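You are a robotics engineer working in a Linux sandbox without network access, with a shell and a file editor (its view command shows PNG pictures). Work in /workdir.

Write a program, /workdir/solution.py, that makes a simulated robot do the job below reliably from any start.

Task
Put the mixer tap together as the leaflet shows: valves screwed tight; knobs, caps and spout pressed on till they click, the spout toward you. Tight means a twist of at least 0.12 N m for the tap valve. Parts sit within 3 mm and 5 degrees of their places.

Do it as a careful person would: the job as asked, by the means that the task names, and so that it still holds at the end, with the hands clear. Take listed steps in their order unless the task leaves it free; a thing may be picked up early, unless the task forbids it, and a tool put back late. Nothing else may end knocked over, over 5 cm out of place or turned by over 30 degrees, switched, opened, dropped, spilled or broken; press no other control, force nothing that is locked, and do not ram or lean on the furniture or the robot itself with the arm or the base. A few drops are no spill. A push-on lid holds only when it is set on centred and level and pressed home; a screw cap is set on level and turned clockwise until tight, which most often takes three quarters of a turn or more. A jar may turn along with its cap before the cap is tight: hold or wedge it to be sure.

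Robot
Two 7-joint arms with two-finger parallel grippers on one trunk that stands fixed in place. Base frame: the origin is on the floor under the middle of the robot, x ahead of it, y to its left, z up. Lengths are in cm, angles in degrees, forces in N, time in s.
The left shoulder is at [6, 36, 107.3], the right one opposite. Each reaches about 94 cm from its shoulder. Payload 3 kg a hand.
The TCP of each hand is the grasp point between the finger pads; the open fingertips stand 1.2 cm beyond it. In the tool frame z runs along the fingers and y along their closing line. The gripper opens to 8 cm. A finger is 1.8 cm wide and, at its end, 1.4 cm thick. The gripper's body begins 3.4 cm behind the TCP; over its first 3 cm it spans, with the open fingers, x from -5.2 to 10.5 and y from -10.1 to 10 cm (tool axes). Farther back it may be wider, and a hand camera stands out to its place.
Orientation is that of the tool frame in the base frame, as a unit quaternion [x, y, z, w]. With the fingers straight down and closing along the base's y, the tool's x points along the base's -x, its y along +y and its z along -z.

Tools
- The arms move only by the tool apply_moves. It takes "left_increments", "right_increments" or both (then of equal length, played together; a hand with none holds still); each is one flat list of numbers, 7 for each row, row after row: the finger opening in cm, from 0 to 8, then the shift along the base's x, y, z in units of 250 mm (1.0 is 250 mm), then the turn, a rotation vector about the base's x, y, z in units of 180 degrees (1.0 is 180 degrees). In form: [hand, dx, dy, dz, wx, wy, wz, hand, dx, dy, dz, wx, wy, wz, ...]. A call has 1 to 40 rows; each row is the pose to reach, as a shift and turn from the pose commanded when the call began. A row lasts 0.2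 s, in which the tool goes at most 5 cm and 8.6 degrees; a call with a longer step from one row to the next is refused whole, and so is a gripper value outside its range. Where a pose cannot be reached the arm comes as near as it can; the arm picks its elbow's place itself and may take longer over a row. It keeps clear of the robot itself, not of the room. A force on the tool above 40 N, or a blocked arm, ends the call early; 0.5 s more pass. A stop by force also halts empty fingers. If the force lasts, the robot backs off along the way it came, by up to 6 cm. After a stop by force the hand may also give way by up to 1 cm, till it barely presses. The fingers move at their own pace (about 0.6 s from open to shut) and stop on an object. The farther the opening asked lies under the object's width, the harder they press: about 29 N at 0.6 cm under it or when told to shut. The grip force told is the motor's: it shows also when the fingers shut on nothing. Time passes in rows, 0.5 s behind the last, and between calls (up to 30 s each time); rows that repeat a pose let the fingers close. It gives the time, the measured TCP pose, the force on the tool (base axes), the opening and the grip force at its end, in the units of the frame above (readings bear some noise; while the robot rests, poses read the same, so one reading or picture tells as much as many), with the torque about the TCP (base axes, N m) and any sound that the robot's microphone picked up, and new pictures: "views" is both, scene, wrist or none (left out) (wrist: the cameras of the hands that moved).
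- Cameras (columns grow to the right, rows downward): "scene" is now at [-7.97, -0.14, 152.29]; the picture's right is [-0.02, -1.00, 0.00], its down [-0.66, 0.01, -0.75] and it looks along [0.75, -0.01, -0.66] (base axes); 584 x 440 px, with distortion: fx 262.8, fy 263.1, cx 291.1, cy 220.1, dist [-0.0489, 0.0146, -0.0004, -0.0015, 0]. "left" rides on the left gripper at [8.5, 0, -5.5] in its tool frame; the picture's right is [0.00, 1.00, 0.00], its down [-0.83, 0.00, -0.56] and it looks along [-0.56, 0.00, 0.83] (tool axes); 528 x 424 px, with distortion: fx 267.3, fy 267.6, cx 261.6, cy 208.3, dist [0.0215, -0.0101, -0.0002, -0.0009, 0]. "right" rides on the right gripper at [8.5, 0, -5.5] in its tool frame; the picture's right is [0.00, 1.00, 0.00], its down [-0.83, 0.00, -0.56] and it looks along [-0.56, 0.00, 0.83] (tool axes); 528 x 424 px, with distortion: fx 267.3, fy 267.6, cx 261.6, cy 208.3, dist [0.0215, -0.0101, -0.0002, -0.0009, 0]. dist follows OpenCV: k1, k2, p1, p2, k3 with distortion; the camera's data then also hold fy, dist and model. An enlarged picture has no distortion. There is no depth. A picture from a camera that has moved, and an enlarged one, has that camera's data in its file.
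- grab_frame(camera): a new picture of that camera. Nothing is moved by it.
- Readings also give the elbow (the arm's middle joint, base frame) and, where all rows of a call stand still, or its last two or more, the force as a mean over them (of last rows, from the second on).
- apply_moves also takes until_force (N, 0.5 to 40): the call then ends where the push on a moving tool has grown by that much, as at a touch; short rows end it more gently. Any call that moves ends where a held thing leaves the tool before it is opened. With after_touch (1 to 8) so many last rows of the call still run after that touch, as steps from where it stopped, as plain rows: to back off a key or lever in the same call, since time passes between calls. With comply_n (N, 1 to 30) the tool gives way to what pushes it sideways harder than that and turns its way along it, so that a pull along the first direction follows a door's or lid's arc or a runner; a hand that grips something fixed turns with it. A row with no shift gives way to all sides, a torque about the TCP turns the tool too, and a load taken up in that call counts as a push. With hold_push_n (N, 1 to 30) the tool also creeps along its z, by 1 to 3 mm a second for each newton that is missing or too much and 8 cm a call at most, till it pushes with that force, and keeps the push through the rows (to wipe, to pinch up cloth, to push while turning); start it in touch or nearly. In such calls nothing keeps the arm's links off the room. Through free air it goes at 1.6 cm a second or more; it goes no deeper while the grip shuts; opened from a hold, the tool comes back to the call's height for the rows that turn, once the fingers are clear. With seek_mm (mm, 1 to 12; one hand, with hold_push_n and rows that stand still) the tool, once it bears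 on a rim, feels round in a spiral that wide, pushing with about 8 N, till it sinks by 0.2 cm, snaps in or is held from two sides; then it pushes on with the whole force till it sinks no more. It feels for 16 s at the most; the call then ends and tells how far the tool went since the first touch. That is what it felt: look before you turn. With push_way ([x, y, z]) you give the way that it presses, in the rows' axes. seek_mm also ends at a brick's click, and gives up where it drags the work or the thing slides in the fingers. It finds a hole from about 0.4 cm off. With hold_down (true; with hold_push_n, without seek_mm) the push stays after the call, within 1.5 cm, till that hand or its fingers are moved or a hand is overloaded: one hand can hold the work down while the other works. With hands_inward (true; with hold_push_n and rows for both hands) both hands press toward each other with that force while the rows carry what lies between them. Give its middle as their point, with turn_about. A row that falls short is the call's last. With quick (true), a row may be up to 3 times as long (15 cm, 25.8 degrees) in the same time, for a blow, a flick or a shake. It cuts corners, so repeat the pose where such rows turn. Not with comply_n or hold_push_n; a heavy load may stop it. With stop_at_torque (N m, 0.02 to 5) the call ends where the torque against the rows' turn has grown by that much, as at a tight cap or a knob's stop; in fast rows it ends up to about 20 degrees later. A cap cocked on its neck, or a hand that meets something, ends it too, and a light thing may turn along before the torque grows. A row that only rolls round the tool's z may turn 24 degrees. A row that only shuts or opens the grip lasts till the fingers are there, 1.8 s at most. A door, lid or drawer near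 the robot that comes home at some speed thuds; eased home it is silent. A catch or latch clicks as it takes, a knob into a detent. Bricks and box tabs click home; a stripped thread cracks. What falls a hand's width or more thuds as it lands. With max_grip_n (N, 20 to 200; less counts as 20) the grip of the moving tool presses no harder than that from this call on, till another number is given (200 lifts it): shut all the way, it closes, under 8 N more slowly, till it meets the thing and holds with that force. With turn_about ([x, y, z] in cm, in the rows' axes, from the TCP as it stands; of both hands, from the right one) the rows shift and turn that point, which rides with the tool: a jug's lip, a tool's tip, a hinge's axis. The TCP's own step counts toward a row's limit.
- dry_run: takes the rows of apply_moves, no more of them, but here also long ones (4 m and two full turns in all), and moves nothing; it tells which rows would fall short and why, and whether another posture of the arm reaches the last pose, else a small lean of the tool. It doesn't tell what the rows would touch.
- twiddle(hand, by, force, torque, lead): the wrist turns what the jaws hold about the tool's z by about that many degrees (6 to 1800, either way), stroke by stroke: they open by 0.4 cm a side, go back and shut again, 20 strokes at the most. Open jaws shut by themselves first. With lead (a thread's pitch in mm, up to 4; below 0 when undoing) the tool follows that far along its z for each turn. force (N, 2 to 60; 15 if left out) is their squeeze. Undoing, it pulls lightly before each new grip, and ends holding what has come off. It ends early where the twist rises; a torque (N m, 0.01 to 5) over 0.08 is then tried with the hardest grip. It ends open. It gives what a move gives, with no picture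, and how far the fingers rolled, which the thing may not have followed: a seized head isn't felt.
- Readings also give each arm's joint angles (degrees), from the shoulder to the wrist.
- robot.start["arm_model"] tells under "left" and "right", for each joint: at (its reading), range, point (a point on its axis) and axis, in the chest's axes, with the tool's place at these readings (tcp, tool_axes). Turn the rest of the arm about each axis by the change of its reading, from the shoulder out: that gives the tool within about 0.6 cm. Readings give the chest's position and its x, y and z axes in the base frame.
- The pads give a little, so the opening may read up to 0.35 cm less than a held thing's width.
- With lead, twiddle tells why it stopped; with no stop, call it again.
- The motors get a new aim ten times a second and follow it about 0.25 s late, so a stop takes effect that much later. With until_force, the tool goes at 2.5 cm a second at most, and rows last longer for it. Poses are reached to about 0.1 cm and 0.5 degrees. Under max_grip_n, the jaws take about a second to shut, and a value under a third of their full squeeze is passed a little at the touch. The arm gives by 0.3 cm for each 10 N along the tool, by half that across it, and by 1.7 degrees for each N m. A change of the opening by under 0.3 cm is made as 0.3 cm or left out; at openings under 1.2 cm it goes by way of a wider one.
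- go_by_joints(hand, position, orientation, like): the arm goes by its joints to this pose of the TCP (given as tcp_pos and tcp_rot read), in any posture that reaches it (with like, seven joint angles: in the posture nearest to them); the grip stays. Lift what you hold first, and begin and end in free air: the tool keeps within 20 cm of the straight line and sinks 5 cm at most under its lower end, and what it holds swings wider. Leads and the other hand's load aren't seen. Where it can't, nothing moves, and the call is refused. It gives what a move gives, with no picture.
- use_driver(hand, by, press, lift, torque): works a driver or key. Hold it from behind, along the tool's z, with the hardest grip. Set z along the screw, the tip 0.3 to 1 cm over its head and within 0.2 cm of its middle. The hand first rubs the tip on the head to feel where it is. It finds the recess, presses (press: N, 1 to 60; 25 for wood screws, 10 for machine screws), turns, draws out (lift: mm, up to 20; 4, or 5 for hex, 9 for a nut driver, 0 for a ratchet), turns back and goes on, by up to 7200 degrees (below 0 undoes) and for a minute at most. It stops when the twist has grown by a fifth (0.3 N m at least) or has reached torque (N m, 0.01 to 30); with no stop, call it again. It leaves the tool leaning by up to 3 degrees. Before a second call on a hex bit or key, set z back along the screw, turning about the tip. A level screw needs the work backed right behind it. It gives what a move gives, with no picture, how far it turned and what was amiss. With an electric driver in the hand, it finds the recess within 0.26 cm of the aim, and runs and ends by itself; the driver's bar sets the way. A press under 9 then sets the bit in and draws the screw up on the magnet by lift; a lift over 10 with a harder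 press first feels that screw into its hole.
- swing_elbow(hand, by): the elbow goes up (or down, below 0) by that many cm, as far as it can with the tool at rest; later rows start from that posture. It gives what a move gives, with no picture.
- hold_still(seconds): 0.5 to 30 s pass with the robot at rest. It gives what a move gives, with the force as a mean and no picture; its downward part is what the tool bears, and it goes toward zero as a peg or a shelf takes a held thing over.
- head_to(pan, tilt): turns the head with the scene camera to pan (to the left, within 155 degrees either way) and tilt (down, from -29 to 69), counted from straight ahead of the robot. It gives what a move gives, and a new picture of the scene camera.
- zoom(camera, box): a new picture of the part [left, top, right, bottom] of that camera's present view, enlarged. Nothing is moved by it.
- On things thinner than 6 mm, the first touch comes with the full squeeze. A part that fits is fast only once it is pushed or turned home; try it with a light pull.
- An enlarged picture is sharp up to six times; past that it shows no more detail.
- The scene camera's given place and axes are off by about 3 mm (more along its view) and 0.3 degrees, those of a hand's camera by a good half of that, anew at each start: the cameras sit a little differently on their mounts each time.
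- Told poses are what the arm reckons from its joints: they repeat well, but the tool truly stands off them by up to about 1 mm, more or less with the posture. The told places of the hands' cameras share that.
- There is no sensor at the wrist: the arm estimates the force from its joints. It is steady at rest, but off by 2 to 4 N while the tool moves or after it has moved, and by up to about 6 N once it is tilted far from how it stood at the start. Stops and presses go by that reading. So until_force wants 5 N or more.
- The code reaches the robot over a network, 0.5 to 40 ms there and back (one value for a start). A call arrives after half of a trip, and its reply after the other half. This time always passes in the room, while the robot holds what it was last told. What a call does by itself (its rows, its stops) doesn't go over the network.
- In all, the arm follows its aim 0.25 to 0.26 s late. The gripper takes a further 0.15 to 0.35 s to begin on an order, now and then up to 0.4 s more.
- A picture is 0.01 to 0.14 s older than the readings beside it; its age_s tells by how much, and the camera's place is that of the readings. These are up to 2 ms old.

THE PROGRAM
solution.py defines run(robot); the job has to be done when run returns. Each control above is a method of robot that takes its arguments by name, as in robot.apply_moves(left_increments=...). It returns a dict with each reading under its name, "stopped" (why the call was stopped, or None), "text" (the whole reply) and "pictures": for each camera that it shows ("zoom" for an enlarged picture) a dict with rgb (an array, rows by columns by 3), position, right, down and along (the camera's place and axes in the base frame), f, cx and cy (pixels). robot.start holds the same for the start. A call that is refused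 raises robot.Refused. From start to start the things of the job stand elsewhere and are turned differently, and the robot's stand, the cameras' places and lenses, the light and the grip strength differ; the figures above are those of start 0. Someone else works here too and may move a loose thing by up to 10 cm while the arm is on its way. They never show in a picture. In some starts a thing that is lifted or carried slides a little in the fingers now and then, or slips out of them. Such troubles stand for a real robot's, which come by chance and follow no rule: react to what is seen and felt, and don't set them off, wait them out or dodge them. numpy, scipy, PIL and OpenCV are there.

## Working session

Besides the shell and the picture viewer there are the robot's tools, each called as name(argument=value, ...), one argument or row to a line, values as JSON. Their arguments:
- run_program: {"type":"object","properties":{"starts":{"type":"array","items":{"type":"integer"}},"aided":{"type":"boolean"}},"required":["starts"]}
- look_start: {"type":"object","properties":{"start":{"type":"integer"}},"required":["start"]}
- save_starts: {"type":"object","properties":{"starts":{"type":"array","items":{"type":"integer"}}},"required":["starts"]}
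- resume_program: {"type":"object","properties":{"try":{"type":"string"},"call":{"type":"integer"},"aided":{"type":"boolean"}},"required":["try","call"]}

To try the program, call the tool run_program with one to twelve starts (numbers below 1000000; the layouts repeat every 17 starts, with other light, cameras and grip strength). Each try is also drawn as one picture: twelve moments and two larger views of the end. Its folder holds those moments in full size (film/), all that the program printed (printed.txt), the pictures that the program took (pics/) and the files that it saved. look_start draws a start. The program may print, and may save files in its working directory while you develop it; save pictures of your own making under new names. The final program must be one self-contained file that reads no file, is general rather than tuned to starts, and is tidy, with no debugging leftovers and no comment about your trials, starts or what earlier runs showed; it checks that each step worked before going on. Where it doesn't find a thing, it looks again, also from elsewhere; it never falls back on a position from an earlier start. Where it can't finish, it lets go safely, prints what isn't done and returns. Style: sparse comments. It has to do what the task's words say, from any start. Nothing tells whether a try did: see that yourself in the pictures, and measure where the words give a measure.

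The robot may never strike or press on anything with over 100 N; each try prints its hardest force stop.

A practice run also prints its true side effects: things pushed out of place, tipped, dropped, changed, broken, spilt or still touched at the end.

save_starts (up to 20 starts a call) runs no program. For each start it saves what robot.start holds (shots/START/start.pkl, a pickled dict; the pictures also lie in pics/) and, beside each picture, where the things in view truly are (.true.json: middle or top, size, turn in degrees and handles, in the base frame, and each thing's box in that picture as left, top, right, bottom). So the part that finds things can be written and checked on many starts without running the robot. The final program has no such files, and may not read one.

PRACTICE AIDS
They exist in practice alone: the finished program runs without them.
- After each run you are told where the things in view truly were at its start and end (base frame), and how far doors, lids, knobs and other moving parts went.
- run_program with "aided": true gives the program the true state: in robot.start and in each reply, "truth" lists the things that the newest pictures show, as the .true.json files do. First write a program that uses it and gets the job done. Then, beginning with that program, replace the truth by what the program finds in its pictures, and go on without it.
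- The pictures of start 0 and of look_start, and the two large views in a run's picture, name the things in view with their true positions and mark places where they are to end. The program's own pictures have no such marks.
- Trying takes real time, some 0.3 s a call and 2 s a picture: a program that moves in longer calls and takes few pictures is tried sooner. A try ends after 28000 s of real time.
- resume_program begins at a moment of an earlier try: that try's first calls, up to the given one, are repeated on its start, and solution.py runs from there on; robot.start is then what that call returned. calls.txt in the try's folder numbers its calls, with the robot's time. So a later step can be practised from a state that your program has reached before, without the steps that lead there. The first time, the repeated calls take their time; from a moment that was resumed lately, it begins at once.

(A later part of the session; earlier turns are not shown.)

View /workdir/tmp/sc0.png

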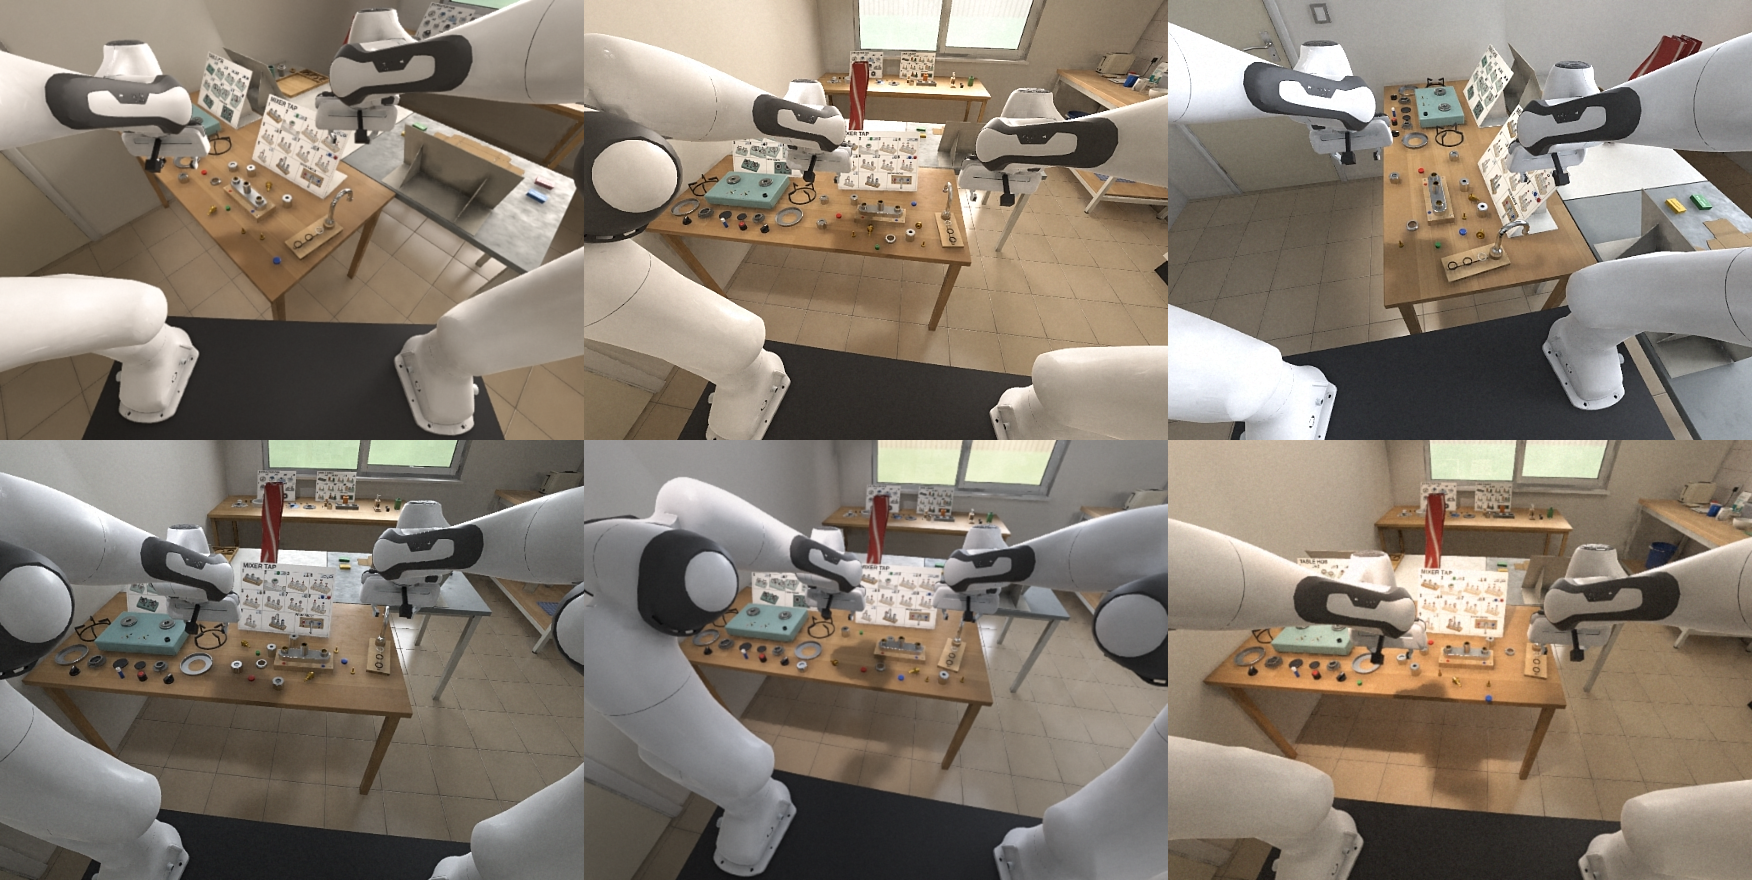

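View /workdir/tmp/sc1.png

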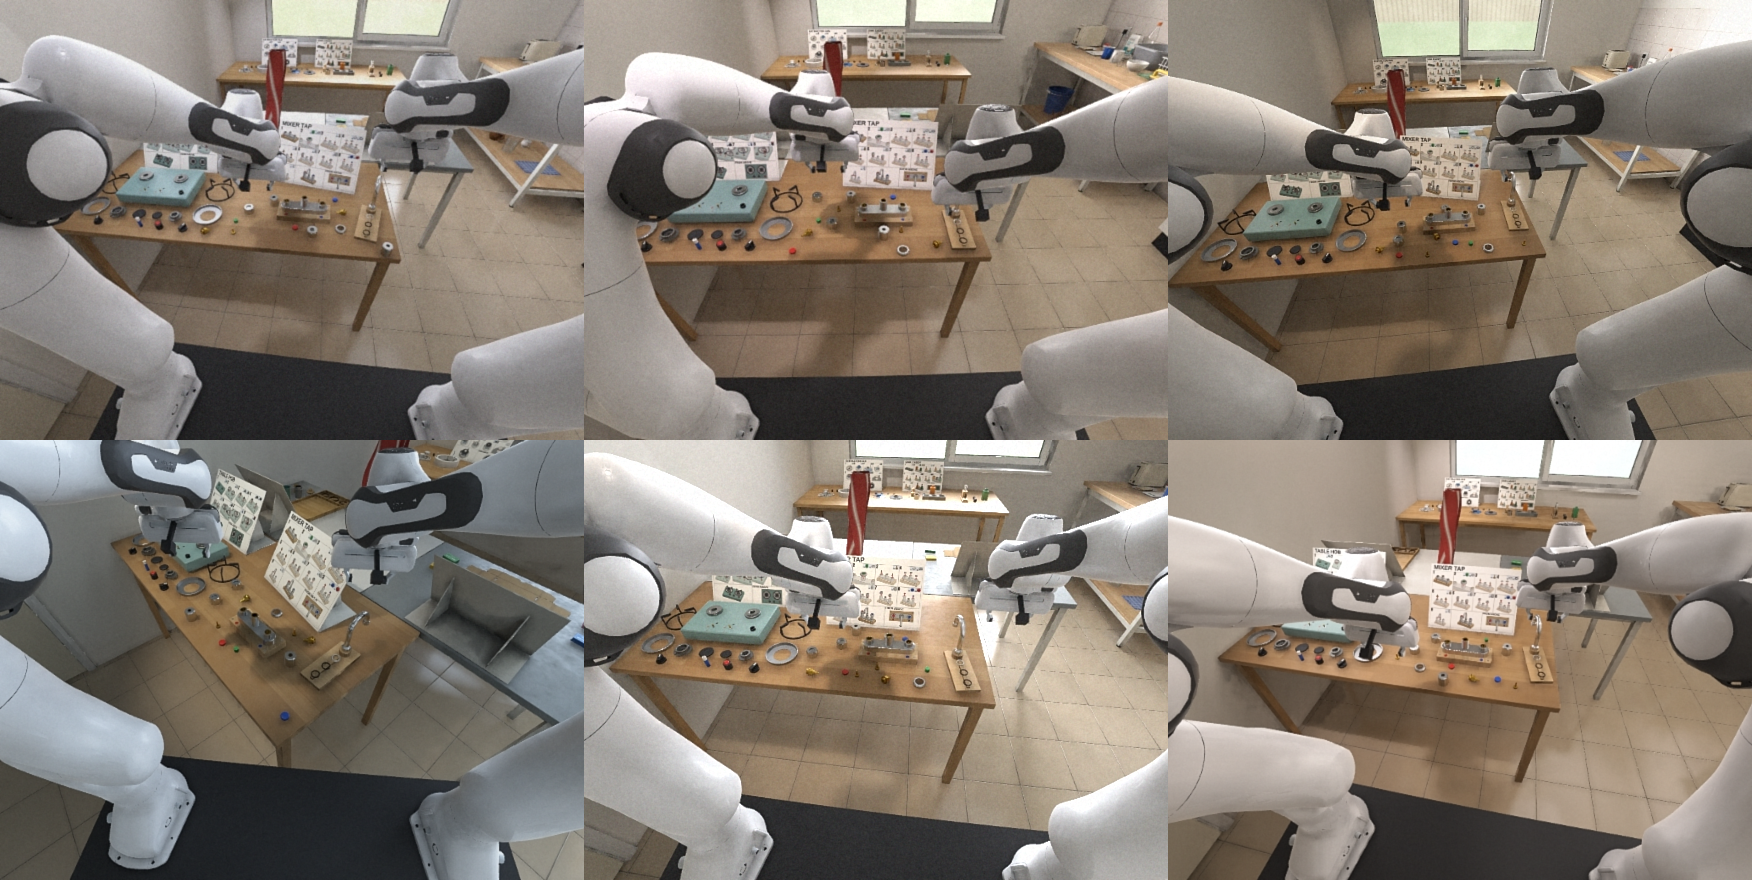

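View /workdir/tmp/sc2.png

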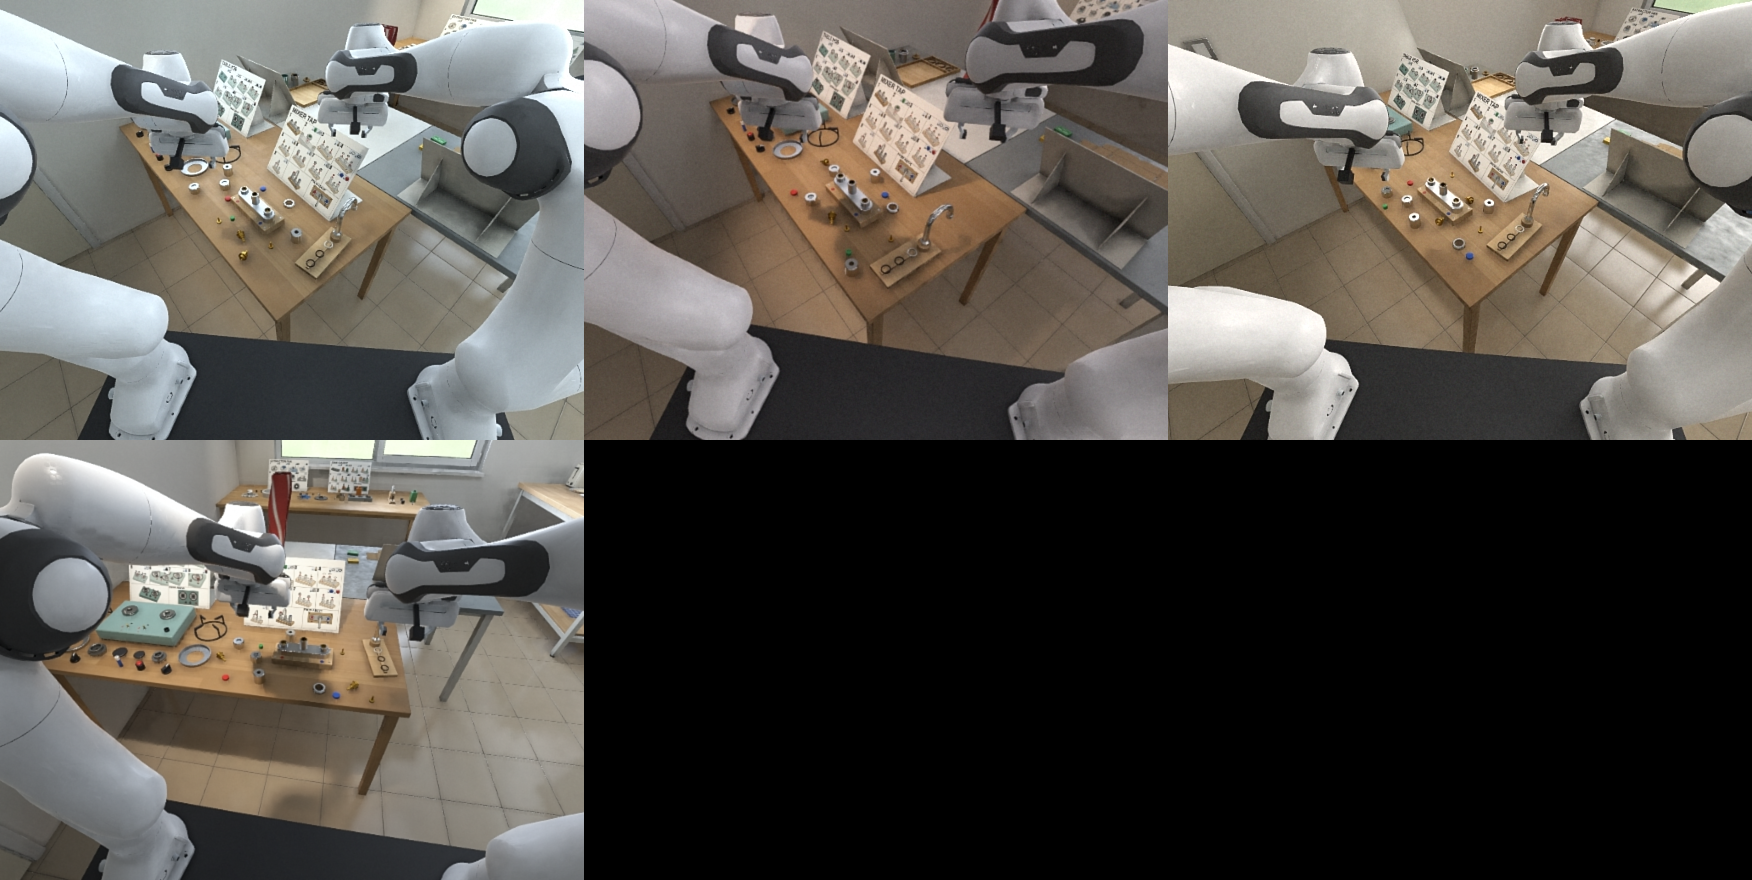

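```bash
cd /workdir; sed -n 90,290p ov.txt | cut -c1-70 | awk '{$1=$1};1' | sed -E 's/\] \[[^]]*\]/]/' | paste -sd' ' | sed 's/start/\nstart/g'; python3 -c "
import cv2, scipy, PIL, numpy; print(cv2.__version__, scipy.__version__, numpy.__version__)
for m in ['sklearn','torch','matplotlib','skimage','numba','mujoco']:
    try: __import__(m); print(m,'yes')
    except Exception as e: print(m,'no')
"; which gcc g++ cc; free -g
```

```text
spout collar [66.0, 12.6, 74.6] 93.0 0 flow insert [88.0, 26.1, 74.8] 102.0 0 washer jumper [61.9, -7.8, 75.4] -129.0 0 valve shroud [85.7, 33.6, 76.1] 57.0 0 washer jumper [64.2, -22.4, 75.4] 102.0 0 valve shroud [62.9, -14.2, 76.1] -141.0 0 tap valve [64.7, 33.4, 75.1] 57.0 108 tap knob [83.1, 10.6, 75.5] 59.0 0 red index cap [62.8, 19.4, 74.8] -121.0 0 tap valve [65.7, -2.1, 75.1] 102.0 108 tap knob [58.9, 45.6, 75.5] 153.0 0 blue index cap [61.1, 3.0, 74.8] 96.0 0 swan-neck spout [90.8, -22.0, 83.1] 75.0 2 
start 6 [45.64, 24.4, 103.39] [4.9, 42.7] [-0. valve seal [70.6, -24.1, 76.4] 171.0 0 valve seal [75.5, -24.8, 76.4] 171.0 0 spout ring [80.5, -25.6, 76.4] 171.0 0 spout collar [83.1, -14.3, 74.6] 142.0 0 flow insert [58.9, 46.6, 74.8] -135.0 0 washer jumper [66.7, 15.3, 75.4] -30.0 0 valve shroud [67.0, 25.6, 76.1] -11.0 0 washer jumper [62.5, -4.7, 75.4] 142.0 0 valve shroud [87.6, -5.1, 76.1] 109.0 0 tap valve [83.7, 35.3, 75.1] 43.0 108 tap knob [73.0, 32.6, 75.5] 157.0 0 red index cap [86.6, 22.4, 74.8] 174.0 0 tap valve [62.3, 7.7, 75.1] -136.0 108 tap knob [79.9, 24.2, 75.5] 142.0 0 blue index cap [55.3, -4.7, 74.7] -144.0 0 swan-neck spout [89.6, -27.0, 83.1] 81.0 2 
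start 7 [55.72, 20.02, 103.59] [6.3, 44.1] [0.0 valve seal [65.7, -21.3, 76.4] 166.0 0 valve seal [70.6, -22.5, 76.4] 166.0 0 spout ring [75.5, -23.7, 76.4] 166.0 0 spout collar [68.2, -11.0, 74.6] 11.0 0 flow insert [68.1, 33.8, 74.8] 31.0 0 washer jumper [61.6, 33.2, 75.4] -77.0 0 valve shroud [81.8, 19.3, 76.1] 1.0 0 washer jumper [84.4, -1.4, 75.4] -11.0 0 valve shroud [57.9, -28.3, 76.1] 169.0 0 tap valve [60.8, 44.5, 75.1] -41.0 108 tap knob [75.2, 29.6, 75.5] 140.0 0 red index cap [66.8, 8.0, 74.8] 108.0 0 tap valve [78.3, -11.6, 75.1] 77.0 108 tap knob [64.4, 0.8, 75.5] 59.0 0 blue index cap [87.1, -8.9, 74.8] 11.0 0 swan-neck spout [84.5, -25.8, 83.1] 76.0 2 
start 8 [66.82, 13.23, 104.38] [-0.9, 42.9] [0 valve seal [61.1, -34.2, 76.4] 179.0 0 valve seal [66.1, -34.3, 76.4] 179.0 0 spout ring [71.1, -34.3, 76.4] 179.0 0 spout collar [58.3, -11.6, 74.6] 160.0 0 flow insert [74.6, 21.2, 74.8] -151.0 0 washer jumper [81.6, 13.5, 75.4] -175.0 0 valve shroud [88.2, 8.6, 76.1] 31.0 0 washer jumper [68.5, -11.8, 75.4] 102.0 0 valve shroud [65.9, -4.9, 76.1] -112.0 0 tap valve [67.3, 24.8, 75.1] 115.0 108 tap knob [89.0, 23.5, 75.5] 6.0 0 red index cap [58.6, 28.6, 74.8] -81.0 0 tap valve [61.0, -24.9, 75.1] -54.0 108 tap knob [72.2, 15.4, 75.5] -106.0 0 blue index cap [89.3, -10.0, 74.8] -38.0 0 swan-neck spout [80.4, -34.5, 83.1] 89.0 2 
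start 9 [55.84, 13.28, 104.21] [-6.0, 41.9] [-0 valve seal [71.8, -36.2, 76.4] 177.0 0 valve seal [76.8, -36.4, 76.4] 177.0 0 spout ring [81.8, -36.7, 76.4] 177.0 0 spout collar [60.1, -20.3, 74.6] 59.0 0 flow insert [63.4, -13.4, 74.8] -61.0 0 washer jumper [59.2, 4.9, 75.4] 29.0 0 valve shroud [75.4, 15.8, 76.1] -143.0 0 washer jumper [61.0, -35.9, 75.4] 126.0 0 valve shroud [83.8, -21.3, 76.1] -160.0 0 tap valve [64.1, 24.0, 75.1] -35.0 108 tap knob [86.3, -4.2, 75.5] 67.0 0 red index cap [60.1, 16.2, 74.8] -169.0 0 tap valve [69.1, 1.0, 75.3] 32.0 98 tap knob [67.4, 16.9, 75.5] 72.0 0 blue index cap [64.6, -7.1, 74.8] 86.0 0 swan-neck spout [91.1, -37.1, 83.1] 87.0 2 
start 10 [58.84, 34.62, 110.53] [5.3, 51.2] [- valve seal [46.3, -1.9, 76.4] 138.0 0 valve seal [50.0, -5.3, 76.4] 138.0 0 spout ring [53.7, -8.7, 76.4] 138.0 0 spout collar [76.5, 14.6, 74.6] 13.0 0 flow insert [55.8, 26.5, 74.8] 175.0 0 washer jumper [67.3, 36.2, 75.4] -167.0 0 valve shroud [71.2, 47.9, 76.1] -10.0 0 washer jumper [65.6, 6.5, 75.4] 166.0 0 valve shroud [52.1, 6.7, 76.1] 95.0 0 tap valve [83.5, 28.8, 75.1] 119.0 108 tap knob [92.2, 34.3, 75.5] -56.0 0 red index cap [58.6, 32.3, 74.8] -79.0 0 tap valve [62.4, 0.9, 75.1] 79.0 108 tap knob [81.8, 41.0, 75.5] 131.0 0 blue index cap [31.1, 6.5, 74.8] 55.0 0 swan-neck spout [60.6, -14.9, 83.1] 48.0 2 
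start 11 [55.57, 22.18, 103.13] [6.7, 43.5] [0 valve seal [62.0, -24.4, 76.4] -171.0 0 valve seal [67.0, -23.6, 76.4] -171.0 0 spout ring [71.9, -22.9, 76.4] -171.0 0 spout collar [61.6, -7.5, 74.6] -95.0 0 flow insert [68.4, -10.4, 74.8] -55.0 0 washer jumper [62.8, 15.6, 75.4] 13.0 0 valve shroud [87.8, 20.1, 76.1] 152.0 0 washer jumper [67.4, 8.6, 75.4] 75.0 0 valve shroud [83.0, 5.4, 76.1] -69.0 0 tap valve [61.8, 32.4, 75.1] -79.0 108 tap knob [78.6, 24.6, 75.5] -176.0 0 red index cap [63.5, 20.2, 74.8] 68.0 0 tap valve [61.6, 4.4, 75.1] -38.0 108 tap knob [71.8, 35.1, 75.5] -140.0 0 blue index cap [85.3, -1.4, 74.8] -44.0 0 swan-neck spout [81.1, -21.5, 83.1] 99.0 2 
start 12 [43.49, 32.61, 102.86] [10.5, 43.0] [ valve seal [68.9, -17.1, 76.4] -170.0 0 valve seal [73.9, -16.2, 76.4] -170.0 0 spout ring [78.8, -15.4, 76.4] -170.0 0 spout collar [65.4, 32.1, 74.6] -110.0 0 flow insert [88.7, 7.0, 74.8] -94.0 0 washer jumper [69.7, 43.6, 75.4] 65.0 0 valve shroud [59.7, 20.8, 76.1] -25.0 0 washer jumper [62.2, -7.3, 75.4] 80.0 0 valve shroud [82.0, -2.6, 76.1] 132.0 0 tap valve [84.5, 45.7, 75.1] 159.0 108 tap knob [84.6, 30.2, 75.5] 123.0 0 red index cap [68.4, 19.4, 74.8] -49.0 0 tap valve [63.1, 9.1, 75.1] -84.0 108 tap knob [75.1, 37.4, 75.5] -105.0 0 blue index cap [64.6, -0.2, 74.8] 69.0 0 swan-neck spout [87.9, -13.8, 83.1] 100.0 2 
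start 13 [52.24, 33.2, 105.6] [4.7, 47.4] [-0. valve seal [40.9, -1.3, 76.4] 144.0 0 valve seal [45.0, -4.2, 76.4] 144.0 0 spout ring [49.0, -7.2, 76.4] 144.0 0 spout collar [69.8, 8.3, 74.6] 13.0 0 flow insert [59.8, 29.3, 74.8] 2.0 0 washer jumper [58.1, 34.1, 75.4] -43.0 0 valve shroud [87.8, 37.6, 76.1] 90.0 0 washer jumper [48.0, 12.8, 75.4] 58.0 0 valve shroud [52.3, 4.2, 76.1] 88.0 0 tap valve [51.1, 23.8, 75.1] -144.0 108 tap knob [78.1, 36.7, 75.5] -50.0 0 red index cap [70.5, 33.6, 74.8] -28.0 0 tap valve [43.4, 21.3, 75.1] -15.0 108 tap knob [74.7, 48.9, 75.5] 62.0 0 blue index cap [77.8, 20.1, 74.8] 82.0 0 swan-neck spout [56.5, -12.6, 83.1] 54.0 2 
start 14 [55.33, 35.11, 106.07] [8.8, 49.2] [0 valve seal [37.3, 5.2, 76.4] 135.0 0 valve seal [40.8, 1.6, 76.4] 135.0 0 spout ring [44.3, -1.9, 76.4] 135.0 0 spout collar [63.5, 6.2, 74.6] 52.0 0 flow insert [42.4, 17.4, 74.8] 10.0 0 washer jumper [51.7, 20.1, 75.4] 12.0 0 valve shroud [77.7, 14.7, 76.1] 175.0 0 washer jumper [49.7, 5.1, 75.4] -134.0 0 valve shroud [36.5, 15.1, 76.1] -57.0 0 tap valve [84.3, 36.7, 75.1] 63.0 108 tap knob [78.7, 30.9, 75.5] 159.0 0 red index cap [65.4, 43.0, 74.8] 136.0 0 tap valve [55.2, 26.0, 75.1] -173.0 108 tap knob [62.2, 35.2, 75.5] 30.0 0 blue index cap [69.3, 9.7, 74.8] 37.0 0 swan-neck spout [50.9, -8.5, 83.1] 45.0 2 
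start 15 [45.81, 28.54, 107.39] [4.9, 46.9] [- valve seal [50.9, -8.8, 76.4] 141.0 0 valve seal [54.8, -11.9, 76.4] 141.0 0 spout ring [58.7, -15.0, 76.4] 141.0 0 spout collar [51.6, 5.8, 74.6] 63.0 0 flow insert [67.2, 35.8, 74.8] 70.0 0 washer jumper [58.3, -1.3, 75.4] 50.0 0 valve shroud [59.8, 22.6, 76.1] 55.0 0 washer jumper [88.8, 11.9, 75.4] 131.0 0 valve shroud [69.3, -4.1, 76.1] 108.0 0 tap valve [73.7, 3.9, 75.1] 40.0 108 tap knob [74.7, 36.9, 75.5] 157.0 0 red index cap [82.0, 29.0, 74.8] -17.0 0 tap valve [61.6, 13.4, 75.1] -21.0 108 tap knob [70.0, 27.5, 75.5] 57.0 0 blue index cap [46.7, 1.9, 74.8] 76.0 0 swan-neck spout [65.9, -20.8, 83.1] 51.0 2 
start 16 [58.12, 22.21, 106.34] [9.0, 43.1] [0. valve seal [73.1, -21.0, 76.4] -169.0 0 valve seal [78.0, -20.0, 76.4] -169.0 0 spout ring [82.9, -19.1, 76.4] -169.0 0 spout collar [60.8, 2.3, 74.6] 179.0 0 flow insert [79.8, 27.8, 74.8] -4.0 0 washer jumper [81.3, -5.3, 75.4] 134.0 0 valve shroud [62.0, 24.2, 76.1] -14.0 0 washer jumper [58.4, -16.0, 75.4] -104.0 0 valve shroud [86.9, 16.7, 76.1] -65.0 0 tap valve [70.9, 41.5, 75.1] -124.0 108 tap knob [79.5, 36.9, 75.5] -81.0 0 red index cap [60.7, 36.6, 74.8] 81.0 0 tap valve [63.3, -9.2, 75.1] 125.0 108 tap knob [72.3, 27.9, 75.5] -4.0 0 blue index cap [58.4, -3.8, 74.8] 96.0 0 swan-neck spout [92.1, -17.3, 83.1] 101.0 2
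4.12.0 1.16.1 2.3.5
sklearn no
torch no
matplotlib no
skimage no
numba no
mujoco yes
               total        used        free      shared  buff/cache   available
Mem:               3           0           3           0           0           3
Swap:              0           0           0which: no gcc in (/usr/local/sbin:/usr/local/bin:/usr/sbin:/usr/bin:/sbin:/bin)
which: no g++ in (/usr/local/sbin:/usr/local/bin:/usr/sbin:/usr/bin:/sbin:/bin)
which: no cc in (/usr/local/sbin:/usr/local/bin:/usr/sbin:/usr/bin:/sbin:/bin)
```

```bash
cd /workdir; cat > lib0.py <<'E'
import numpy as np, pickle
from scipy.spatial.transform import Rotation as Rot
def rz(a): return Rot.from_euler('z',a,degrees=True).as_matrix()
def ry(a): return Rot.from_euler('y',a,degrees=True).as_matrix()
def rx(a): return Rot.from_euler('x',a,degrees=True).as_matrix()
DOWN=np.diag([-1.,1,-1])
class Bot:
    def __init__(s,robot):
        s.r=robot; s.last=dict(robot.start); s.grip={'left':s.last['left_opening'],'right':s.last['right_opening']}
        s.grip={k:min(8,v) for k,v in s.grip.items()}
    def pose(s,h):
        return np.array(s.last[h+'_tcp_pos'],float), Rot.from_quat(s.last[h+'_tcp_rot']).as_matrix()
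    def upd(s,r,show=False):
        s.last.update(r)
        if show or r['stopped']: print(r['text'])
        return r
    def move(s,h,p=None,R=None,g=None,step=4.5,astep=8,hold=0,show=False,**kw):
        p0,R0=s.pose(h)
        p=p0 if p is None else np.array(p,float); R=R0 if R is None else R
        if g is not None: s.grip[h]=g
        w=Rot.from_matrix(R@R0.T).as_rotvec(degrees=True); d=p-p0
        n=int(max(1,np.ceil(np.linalg.norm(d)/step),np.ceil(np.linalg.norm(w)/astep)))
        rows=[]
        for i in list(range(1,n+1))+[n]*hold: rows+=[s.grip[h],*(d*i/n/25),*(w*i/n/180)]
        return s.upd(s.r.apply_moves(**{h+'_increments':[float(x) for x in rows]},**kw),show)
    def rel(s,h,d=(0,0,0),w=(0,0,0),g=None,n=1,hold=0,show=False,**kw):
        if g is not None: s.grip[h]=g
        d=np.array(d,float);w=np.array(w,float);rows=[]
        for i in list(range(1,n+1))+[n]*hold: rows+=[s.grip[h],*(d*i/n/25),*(w*i/n/180)]
        return s.upd(s.r.apply_moves(**{h+'_increments':[float(x) for x in rows]},**kw),show)
    def cam(s,h):
        p,R=s.pose(h)
        C=np.array([[0,1,0],[-.8258,0,-.564],[-.564,0,.8258]])@R.T
        return p+R@[8.5,0,-5.5],C
    def zoom_at(s,h,P,half):
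        c,C=s.cam(h); v=C@(np.array(P)-c); u=267.3*v[:2]/v[2]+[261.6,208.3]; w=max(44,267.3*half/v[2]); hh=w*424/528
        u=np.clip(u,[w,hh],[528-w,424-hh])
        return s.r.zoom(camera=h,box=[float(u[0]-w),float(u[1]-hh),float(u[0]+w),float(u[1]+hh)])
    def aim(s,h,P,R,dist,off=(0,0)):
        C=np.array([[0,1,0],[-.8258,0,-.564],[-.564,0,.8258]])@R.T
        d=np.array([off[0],off[1],1.]);d/=np.linalg.norm(d)
        c=np.array(P)-C.T@d*dist
        return s.move(h,c-R@[8.5,0,-5.5],R)
E
cat > solution.py <<'E'
import sys; sys.path.insert(0,'/workdir')
from lib0 import *
def run(robot):
    b=Bot(robot)
    r=b.move('left',[50,45,112],show=True)
    for box in ([225,140,275,178],[265,137,315,175],[225,165,275,203],[265,163,315,201]):
        r=robot.zoom(camera='scene',box=box); print({k:v for k,v in r['pictures']['zoom'].items() if k!='rgb'}, r['pictures']['zoom']['rgb'].shape)
    b.move('right',[55,-40,112])
    R=ry(-15)@DOWN
    b.move('left',[80,6,102],R,views='wrist',show=True)
    for y in (30,130,230):
      for x in (130,260):
        robot.zoom(camera='left',box=[x,y+30,x+140,y+142])
E
```

```text
(no output)
```

run_program(
  starts=[0],
  aided=true,
)

```text
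start 0: the program ran to its end; ended at 6 s after 13 calls; force stops 0; side effects: none; picture: runs/003_start0/film.png
truly, at the start (base frame, cm): valve seal middle [70.4, -23.0, 76.4], turned 173.0 degrees; valve seal middle [75.4, -23.7, 76.4], turned 173.0 degrees; spout ring middle [80.3, -24.3, 76.4], turned 173.0 degrees; spout collar middle [64.7, 3.5, 74.6], turned 126.0 degrees; flow insert middle [58.4, -8.1, 74.8], turned 17.0 degrees; washer jumper middle [63.8, 12.3, 75.4], turned 37.0 degrees; valve shroud middle [85.7, 23.3, 76.1], turned 55.0 degrees; washer jumper middle [81.6, -10.1, 75.4], turned 25.0 degrees; valve shroud middle [86.2, 4.7, 76.1], turned 147.0 degrees; tap valve middle [64.1, -5.1, 75.1], turned 39.0 degrees; tap knob middle [72.8, 27.3, 75.5], turned 81.0 degrees; red index cap middle [90.0, 29.7, 74.8], turned 1.0 degrees; tap valve middle [69.9, -4.3, 75.1], turned -83.0 degrees; tap knob middle [64.4, 23.3, 75.5], turned -144.0 degrees; blue index cap middle [69.7, -11.2, 74.8], turned -70.0 degrees; swan-neck spout middle [89.6, -25.5, 83.1], turned 83.0 degrees
truly, at the end (base frame, cm): valve seal middle [70.4, -23.0, 76.4], turned 173.0 degrees; valve seal middle [75.4, -23.7, 76.4], turned 173.0 degrees; spout ring middle [80.3, -24.3, 76.4], turned 173.0 degrees; spout collar middle [64.7, 3.5, 74.6], turned 126.0 degrees; flow insert middle [58.4, -8.1, 74.8], turned 17.0 degrees; valve shroud middle [85.7, 23.3, 76.1], turned 55.0 degrees; washer jumper middle [81.6, -10.1, 75.4], turned 25.0 degrees; valve shroud middle [86.2, 4.7, 76.1], turned 147.0 degrees; tap valve middle [64.1, -5.1, 75.1], turned 39.0 degrees; tap knob middle [72.8, 27.3, 75.5], turned 81.0 degrees; red index cap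 middle [90.0, 29.7, 74.8], turned 1.0 degrees; tap valve middle [69.9, -4.3, 75.1], turned -83.0 degrees; tap knob middle [64.4, 23.3, 75.5], turned -144.0 degrees; blue index cap middle [69.7, -11.2, 74.8], turned -70.0 degrees; swan-neck spout middle [89.6, -25.5, 83.1], turned 83.0 degrees; leaflet middle [106.9, 8.7, 87.3], turned -83.0 degrees

left_torque: [0.2, 0.15, -0.31]
left_opening: 8.01
left_grip_force: 0.1
left_joint angles: [-1.2, -19.5, -9.5, 131.8, -3.3, 67.4, -9.2]
left_elbow: [3.09, 37.29, 139.78]
right_tcp_pos: [60.96, -32.59, 109.87]
right_tcp_rot: [0.001, 1.0, 0.0, 0.0]
right_wrist_force: [0.4, -0.5, -0.1]
right_torque: [0.06, -0.08, 0.13]
right_opening: 8.01
right_grip_force: 0.0
right_joint angles: [3.0, -0.6, 0.5, 115.1, 0.0, 65.5, 3.6]
right_elbow: [13.91, -35.5, 139.02]
left joints allow a turn about the tool's z of: [250.0, -130.0]
chest position: [0.01, -0.03, 107.3]
chest axes: [[1.0, 0.0, -0.0001], [0.0, 1.0, 0.0002], [0.0001, -0.0002, 1.0]]
head pan, tilt: [-0.9, 41.0]
{'position': array([ -7.95,  -0.17, 152.29]), 'right': array([-1.600e-02, -9.999e-01, -2.000e-04]), 'down': array([-0.6562,  0.0107, -0.7545]), 'along': array([ 0.7545, -0.012 , -0.6562]), 'f': 3031.6, 'cx': 768.2, 'cy': 928.8, 'age_s': 0.027} (443, 584, 3)
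{'position': array([ -7.96,  -0.16, 152.29]), 'right': array([-1.600e-02, -9.999e-01, -2.000e-04]), 'down': array([-0.6561,  0.0106, -0.7546]), 'along': array([ 0.7545, -0.012 , -0.6562]), 'f': 3038.3, 'cx': 304.3, 'cy': 964.5, 'age_s': 0.047} (443, 584, 3)
{'position': array([ -7.96,  -0.16, 152.29]), 'right': array([-1.600e-02, -9.999e-01, -1.000e-04]), 'down': array([-0.6561,  0.0106, -0.7546]), 'along': array([ 0.7545, -0.012 , -0.6562]), 'f': 3045.1, 'cx': 769.8, 'cy': 640.4, 'age_s': 0.024} (443, 584, 3)
{'position': array([-7.9600e+00, -1.5000e-01,  1.5229e+02]), 'right': array([-1.590e-02, -9.999e-01, -1.000e-04]), 'down': array([-0.6561,  0.0105, -0.7546]), 'along': array([ 0.7545, -0.012 , -0.6562]), 'f': 3058.8, 'cx': 304.3, 'cy': 665.1, 'age_s': 0.044} (443, 584, 3)
time_s: 5.6
left_tcp_pos: [80.0, 6.03, 102.03]
left_tcp_rot: [-0.002, 0.992, 0.001, 0.129]
left_wrist_force: [0.4, -0.2, -1.4]
left_torque: [-0.07, 0.06, -0.06]
left_opening: 8.01
left_grip_force: 0.1
left_joint angles: [20.6, 42.7, 4.0, 66.6, -10.3, 57.5, 27.9]
left_elbow: [31.5, 25.79, 124.9]
right_tcp_pos: [54.98, -39.91, 112.03]
right_tcp_rot: [0.0, 1.0, 0.0, 0.0]
right_wrist_force: [0.3, 1.1, 0.8]
right_torque: [-0.1, 0.03, 0.13]
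right_opening: 8.01
right_grip_force: 0.1
right_joint angles: [-0.7, -11.6, -3.6, 124.2, -0.8, 67.3, -3.9]
right_elbow: [7.71, -36.5, 139.9]
left joints allow a turn about the tool's z of: [250.0, -100.0]
chest position: [-0.02, 0.01, 107.3]
chest axes: [[1.0, 0.0, 0.0002], [0.0, 1.0, -0.0002], [-0.0002, 0.0002, 1.0]]
head pan, tilt: [-0.9, 41.0]
```

```bash
cd /workdir; cat > mont.py <<'E'
import sys
from PIL import Image, ImageDraw
out=sys.argv[1]; nc=int(sys.argv[2]); fs=sys.argv[3:]
ims=[Image.open(f).convert('RGB') for f in fs]
w=max(i.width for i in ims);h=max(i.height for i in ims)
W=Image.new('RGB',(w*nc,h*((len(ims)+nc-1)//nc)))
for k,i in enumerate(ims):
    ImageDraw.Draw(i).text((3,3),fs[k].split('/')[-1][:-4],fill=(255,255,0))
    W.paste(i,(w*(k%nc),h*(k//nc)))
W.save(out)
E
ls runs/003_start0/pics/*.png; cd runs/003_start0/pics; python3 /workdir/mont.py /workdir/tmp/a.png 2 00[2-5]_zoom.png;  python3 /workdir/mont.py /workdir/tmp/b.png 3 007_left.png 00[89]_zoom.png 01*_zoom.png
```

```text
runs/003_start0/pics/000_left.png
runs/003_start0/pics/000_right.png
runs/003_start0/pics/000_scene.png
runs/003_start0/pics/002_zoom.png
runs/003_start0/pics/003_zoom.png
runs/003_start0/pics/004_zoom.png
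runs/003_start0/pics/005_zoom.png
runs/003_start0/pics/007_left.png
runs/003_start0/pics/009_zoom.png
runs/003_start0/pics/010_zoom.png
runs/003_start0/pics/011_zoom.png
runs/003_start0/pics/012_zoom.png
runs/003_start0/pics/013_zoom.png
runs/003_start0/pics/014_zoom.png
```

View /workdir/tmp/a.png

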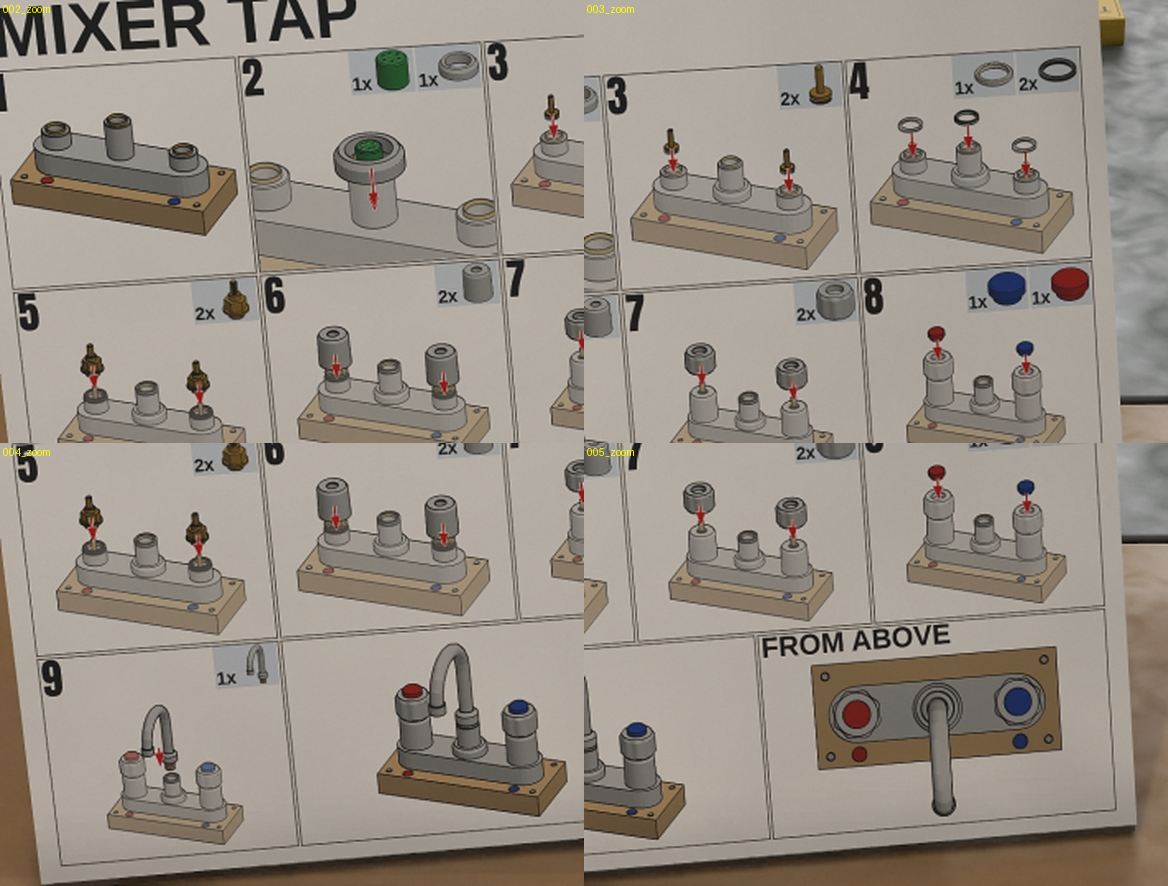

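```bash
cd /workdir; cat > solution.py <<'E'
import sys; sys.path.insert(0,'/workdir')
from lib0 import *
def run(robot):
    b=Bot(robot)
    b.move('right',[55,-40,112])
    R=ry(-25)@DOWN
    r=b.move('left',[84,2,104],R,views='wrist',show=True)
    r=b.move('left',[84,12,104],R,views='wrist',show=True)
    for P in ([106,-7,93],[106,3,93],[106,13,93],[106,22,93],[102,-7,86],[102,3,86],[102,13,86],[102,22,86]):
        b.move('left',[84,P[1],104],R)
        b.zoom_at('left',P,7)
E
```

```text
(no output)
```

run_program(
  starts=[0],
)

```text
start 0: the program ran to its end; ended at 17 s after 19 calls; force stops 0; side effects: none; picture: runs/004_start0/film.png
truly, at the start (base frame, cm): valve seal middle [70.4, -23.0, 76.4], turned 173.0 degrees; valve seal middle [75.4, -23.7, 76.4], turned 173.0 degrees; spout ring middle [80.3, -24.3, 76.4], turned 173.0 degrees; spout collar middle [64.7, 3.5, 74.6], turned 126.0 degrees; flow insert middle [58.4, -8.1, 74.8], turned 17.0 degrees; washer jumper middle [63.8, 12.3, 75.4], turned 37.0 degrees; valve shroud middle [85.7, 23.3, 76.1], turned 55.0 degrees; washer jumper middle [81.6, -10.1, 75.4], turned 25.0 degrees; valve shroud middle [86.2, 4.7, 76.1], turned 147.0 degrees; tap valve middle [64.1, -5.1, 75.1], turned 39.0 degrees; tap knob middle [72.8, 27.3, 75.5], turned 81.0 degrees; red index cap middle [90.0, 29.7, 74.8], turned 1.0 degrees; tap valve middle [69.9, -4.3, 75.1], turned -83.0 degrees; tap knob middle [64.4, 23.3, 75.5], turned -144.0 degrees; blue index cap middle [69.7, -11.2, 74.8], turned -70.0 degrees; swan-neck spout middle [89.6, -25.5, 83.1], turned 83.0 degrees
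truly, at the end (base frame, cm): valve seal middle [70.4, -23.0, 76.4], turned 173.0 degrees; valve seal middle [75.4, -23.7, 76.4], turned 173.0 degrees; spout ring middle [80.3, -24.3, 76.4], turned 173.0 degrees; spout collar middle [64.7, 3.5, 74.6], turned 126.0 degrees; flow insert middle [58.4, -8.1, 74.8], turned 17.0 degrees; valve shroud middle [85.7, 23.3, 76.1], turned 55.0 degrees; washer jumper middle [81.6, -10.1, 75.4], turned 25.0 degrees; valve shroud middle [86.2, 4.7, 76.1], turned 147.0 degrees; tap valve middle [64.1, -5.1, 75.1], turned 39.0 degrees; tap knob middle [72.8, 27.3, 75.5], turned 81.0 degrees; red index cap middle [90.0, 29.7, 74.8], turned 1.0 degrees; tap valve middle [69.9, -4.3, 75.1], turned -83.0 degrees; tap knob middle [64.4, 23.3, 75.5], turned -144.0 degrees; blue index cap middle [69.7, -11.2, 74.8], turned -70.0 degrees; swan-neck spout middle [89.6, -25.5, 83.1], turned 83.0 degrees; leaflet middle [106.9, 8.7, 87.3], turned -83.0 degrees
time_s: 3.5
left_tcp_pos: [83.99, 1.98, 104.07]
left_tcp_rot: [-0.001, 0.976, 0.0, 0.217]
left_wrist_force: [1.9, -1.0, 0.7]
left_torque: [0.11, 0.4, 0.0]
left_opening: 8.01
left_grip_force: 0.0
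left_joint angles: [24.2, 51.0, 2.1, 52.9, -14.9, 54.1, 31.7]
left_elbow: [33.01, 23.51, 120.82]
right_tcp_pos: [55.0, -39.94, 111.98]
right_tcp_rot: [0.0, 1.0, 0.0, 0.0]
right_wrist_force: [-0.6, 0.1, 1.1]
right_torque: [-0.11, -0.15, 0.19]
right_opening: 8.01
right_grip_force: 0.0
right_joint angles: [-0.7, -11.5, -3.7, 124.2, -0.8, 67.3, -3.9]
right_elbow: [7.72, -36.58, 139.9]
left joints allow a turn about the tool's z of: [250.0, -90.0]
chest position: [-0.01, -0.01, 107.3]
chest axes: [[1.0, -0.0001, 0.0001], [0.0001, 1.0, 0.0], [-0.0001, 0.0, 1.0]]
head pan, tilt: [-0.9, 41.0]
time_s: 4.7
left_tcp_pos: [83.97, 12.01, 103.93]
left_tcp_rot: [0.0, 0.976, -0.001, 0.217]
left_wrist_force: [3.2, -1.0, -0.5]
left_torque: [0.09, 0.37, 0.03]
left_opening: 8.01
left_grip_force: 0.0
left_joint angles: [16.3, 39.7, 2.7, 72.7, -13.1, 44.2, 25.5]
left_elbow: [31.4, 28.18, 126.3]
right_tcp_pos: [55.01, -39.97, 111.97]
right_tcp_rot: [0.0, 1.0, 0.0, 0.0]
right_wrist_force: [0.0, -0.1, 0.9]
right_torque: [-0.04, -0.08, 0.15]
right_opening: 8.01
right_grip_force: 0.1
right_joint angles: [-0.7, -11.6, -3.7, 124.2, -0.8, 67.3, -4.0]
right_elbow: [7.72, -36.58, 139.9]
left joints allow a turn about the tool's z of: [250.0, -110.0]
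chest position: [0.01, -0.03, 107.3]
chest axes: [[1.0, 0.0, -0.0001], [0.0, 1.0, 0.0002], [0.0001, -0.0002, 1.0]]
head pan, tilt: [-0.9, 41.0]
```

```bash
cd /workdir/runs/004_start0/pics; ls *.png; python3 -c "
from PIL import Image; import glob
for f in sorted(glob.glob('*zoom.png')): Image.open(f).rotate(180).save('/workdir/tmp/r_'+f)
"; python3 /workdir/mont.py /workdir/tmp/a.png 4 /workdir/tmp/r_*
```

```text
000_left.png
000_right.png
000_scene.png
002_left.png
003_left.png
006_zoom.png
008_zoom.png
010_zoom.png
012_zoom.png
015_zoom.png
017_zoom.png
019_zoom.png
021_zoom.png
```

View /workdir/tmp/a.png

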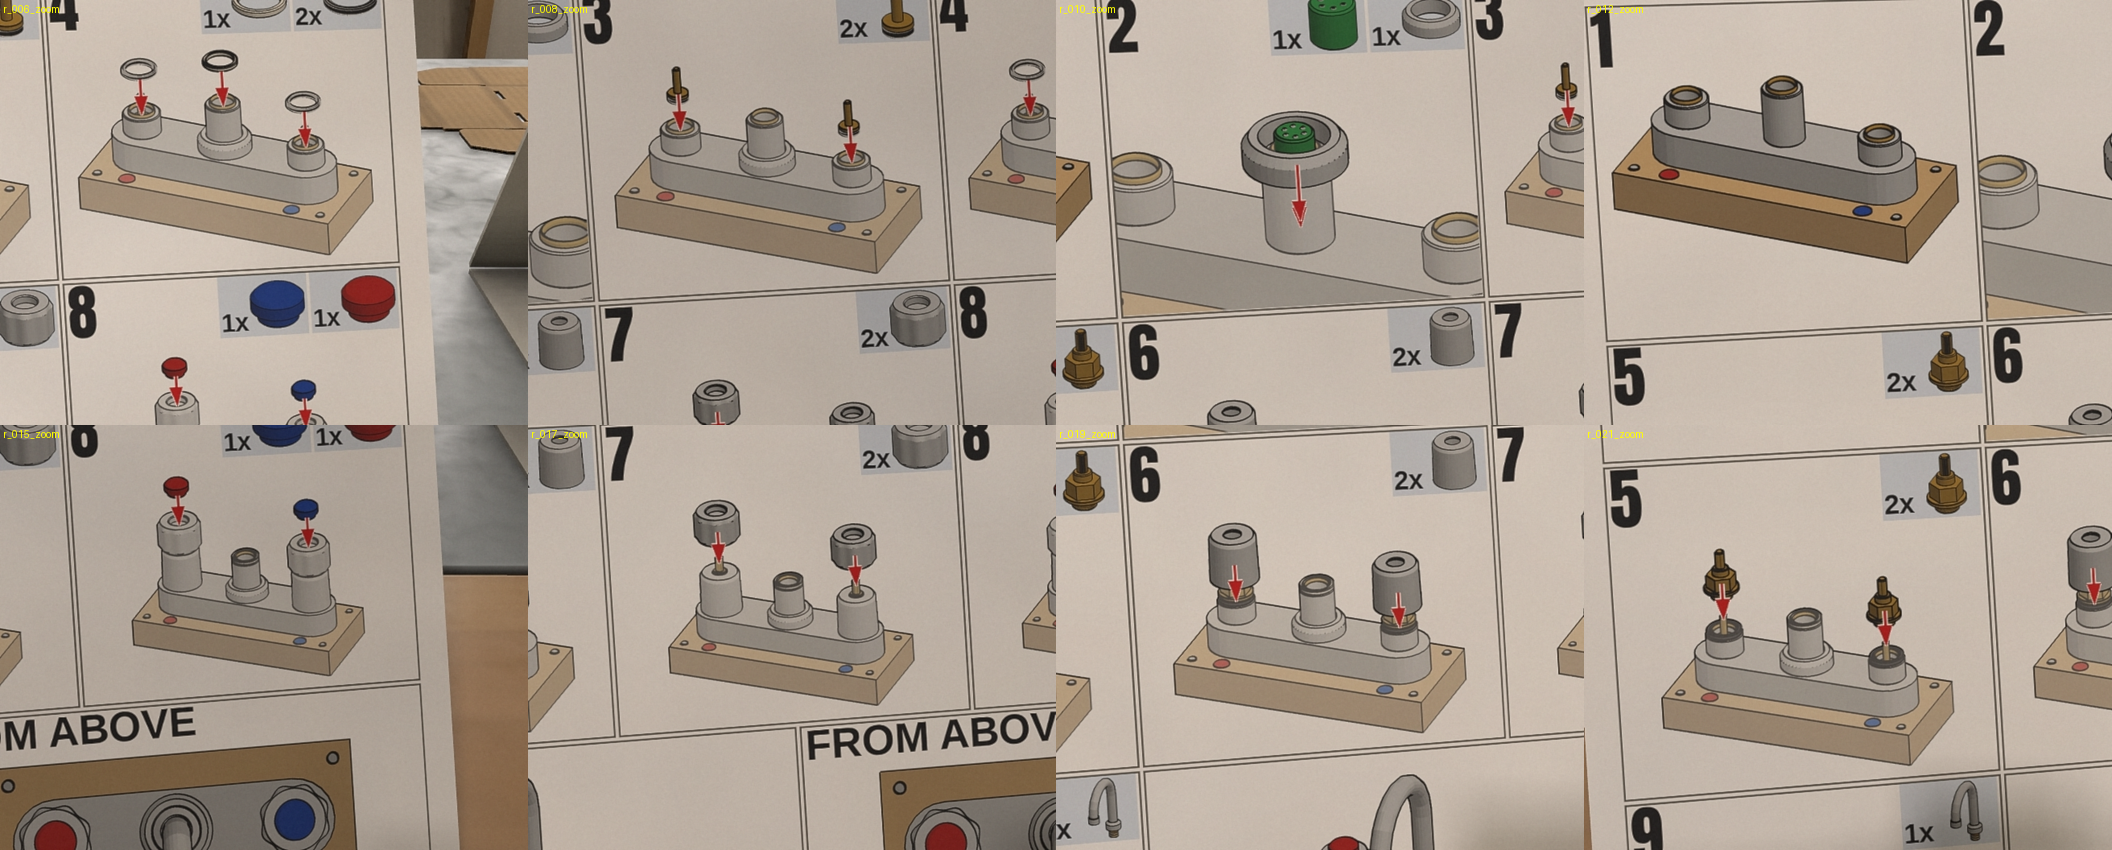

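```bash
cd /workdir; cat > solution.py <<'E'
import sys; sys.path.insert(0,'/workdir')
from lib0 import *
def run(robot):
    b=Bot(robot)
    b.move('right',[55,-40,112])
    R=ry(-25)@DOWN
    b.move('left',[84,-7,104],R)
    robot.zoom(camera='left',box=[260,220,350,292])
    b.move('left',[75,5,104],DOWN)
    V=ry(34.3)@DOWN
    out=[]
    for P,half in (([77,5,80],14),([77,12.5,80],3),([77,5,83],3),([77,-2.5,80],3),([64.7,3.5,74.6],3.5),([58.4,-8.1,74.8],3),([63.8,12.3,75.4],3),([85.7,23.3,76.1],4),([64.1,-5.1,75.1],4),([69.9,-4.3,75.1],4),([72.8,27.3,75.5],4),([69.7,-11.2,74.8],3)):
        for R in (V,DOWN):
            b.aim('left',P,R,24 if half<10 else 26)
            r=b.zoom_at('left',P,half)
            out.append((P,r['pictures']['zoom']))
    pickle.dump(out,open('close.pkl','wb'))
E
```

```text
(no output)
```

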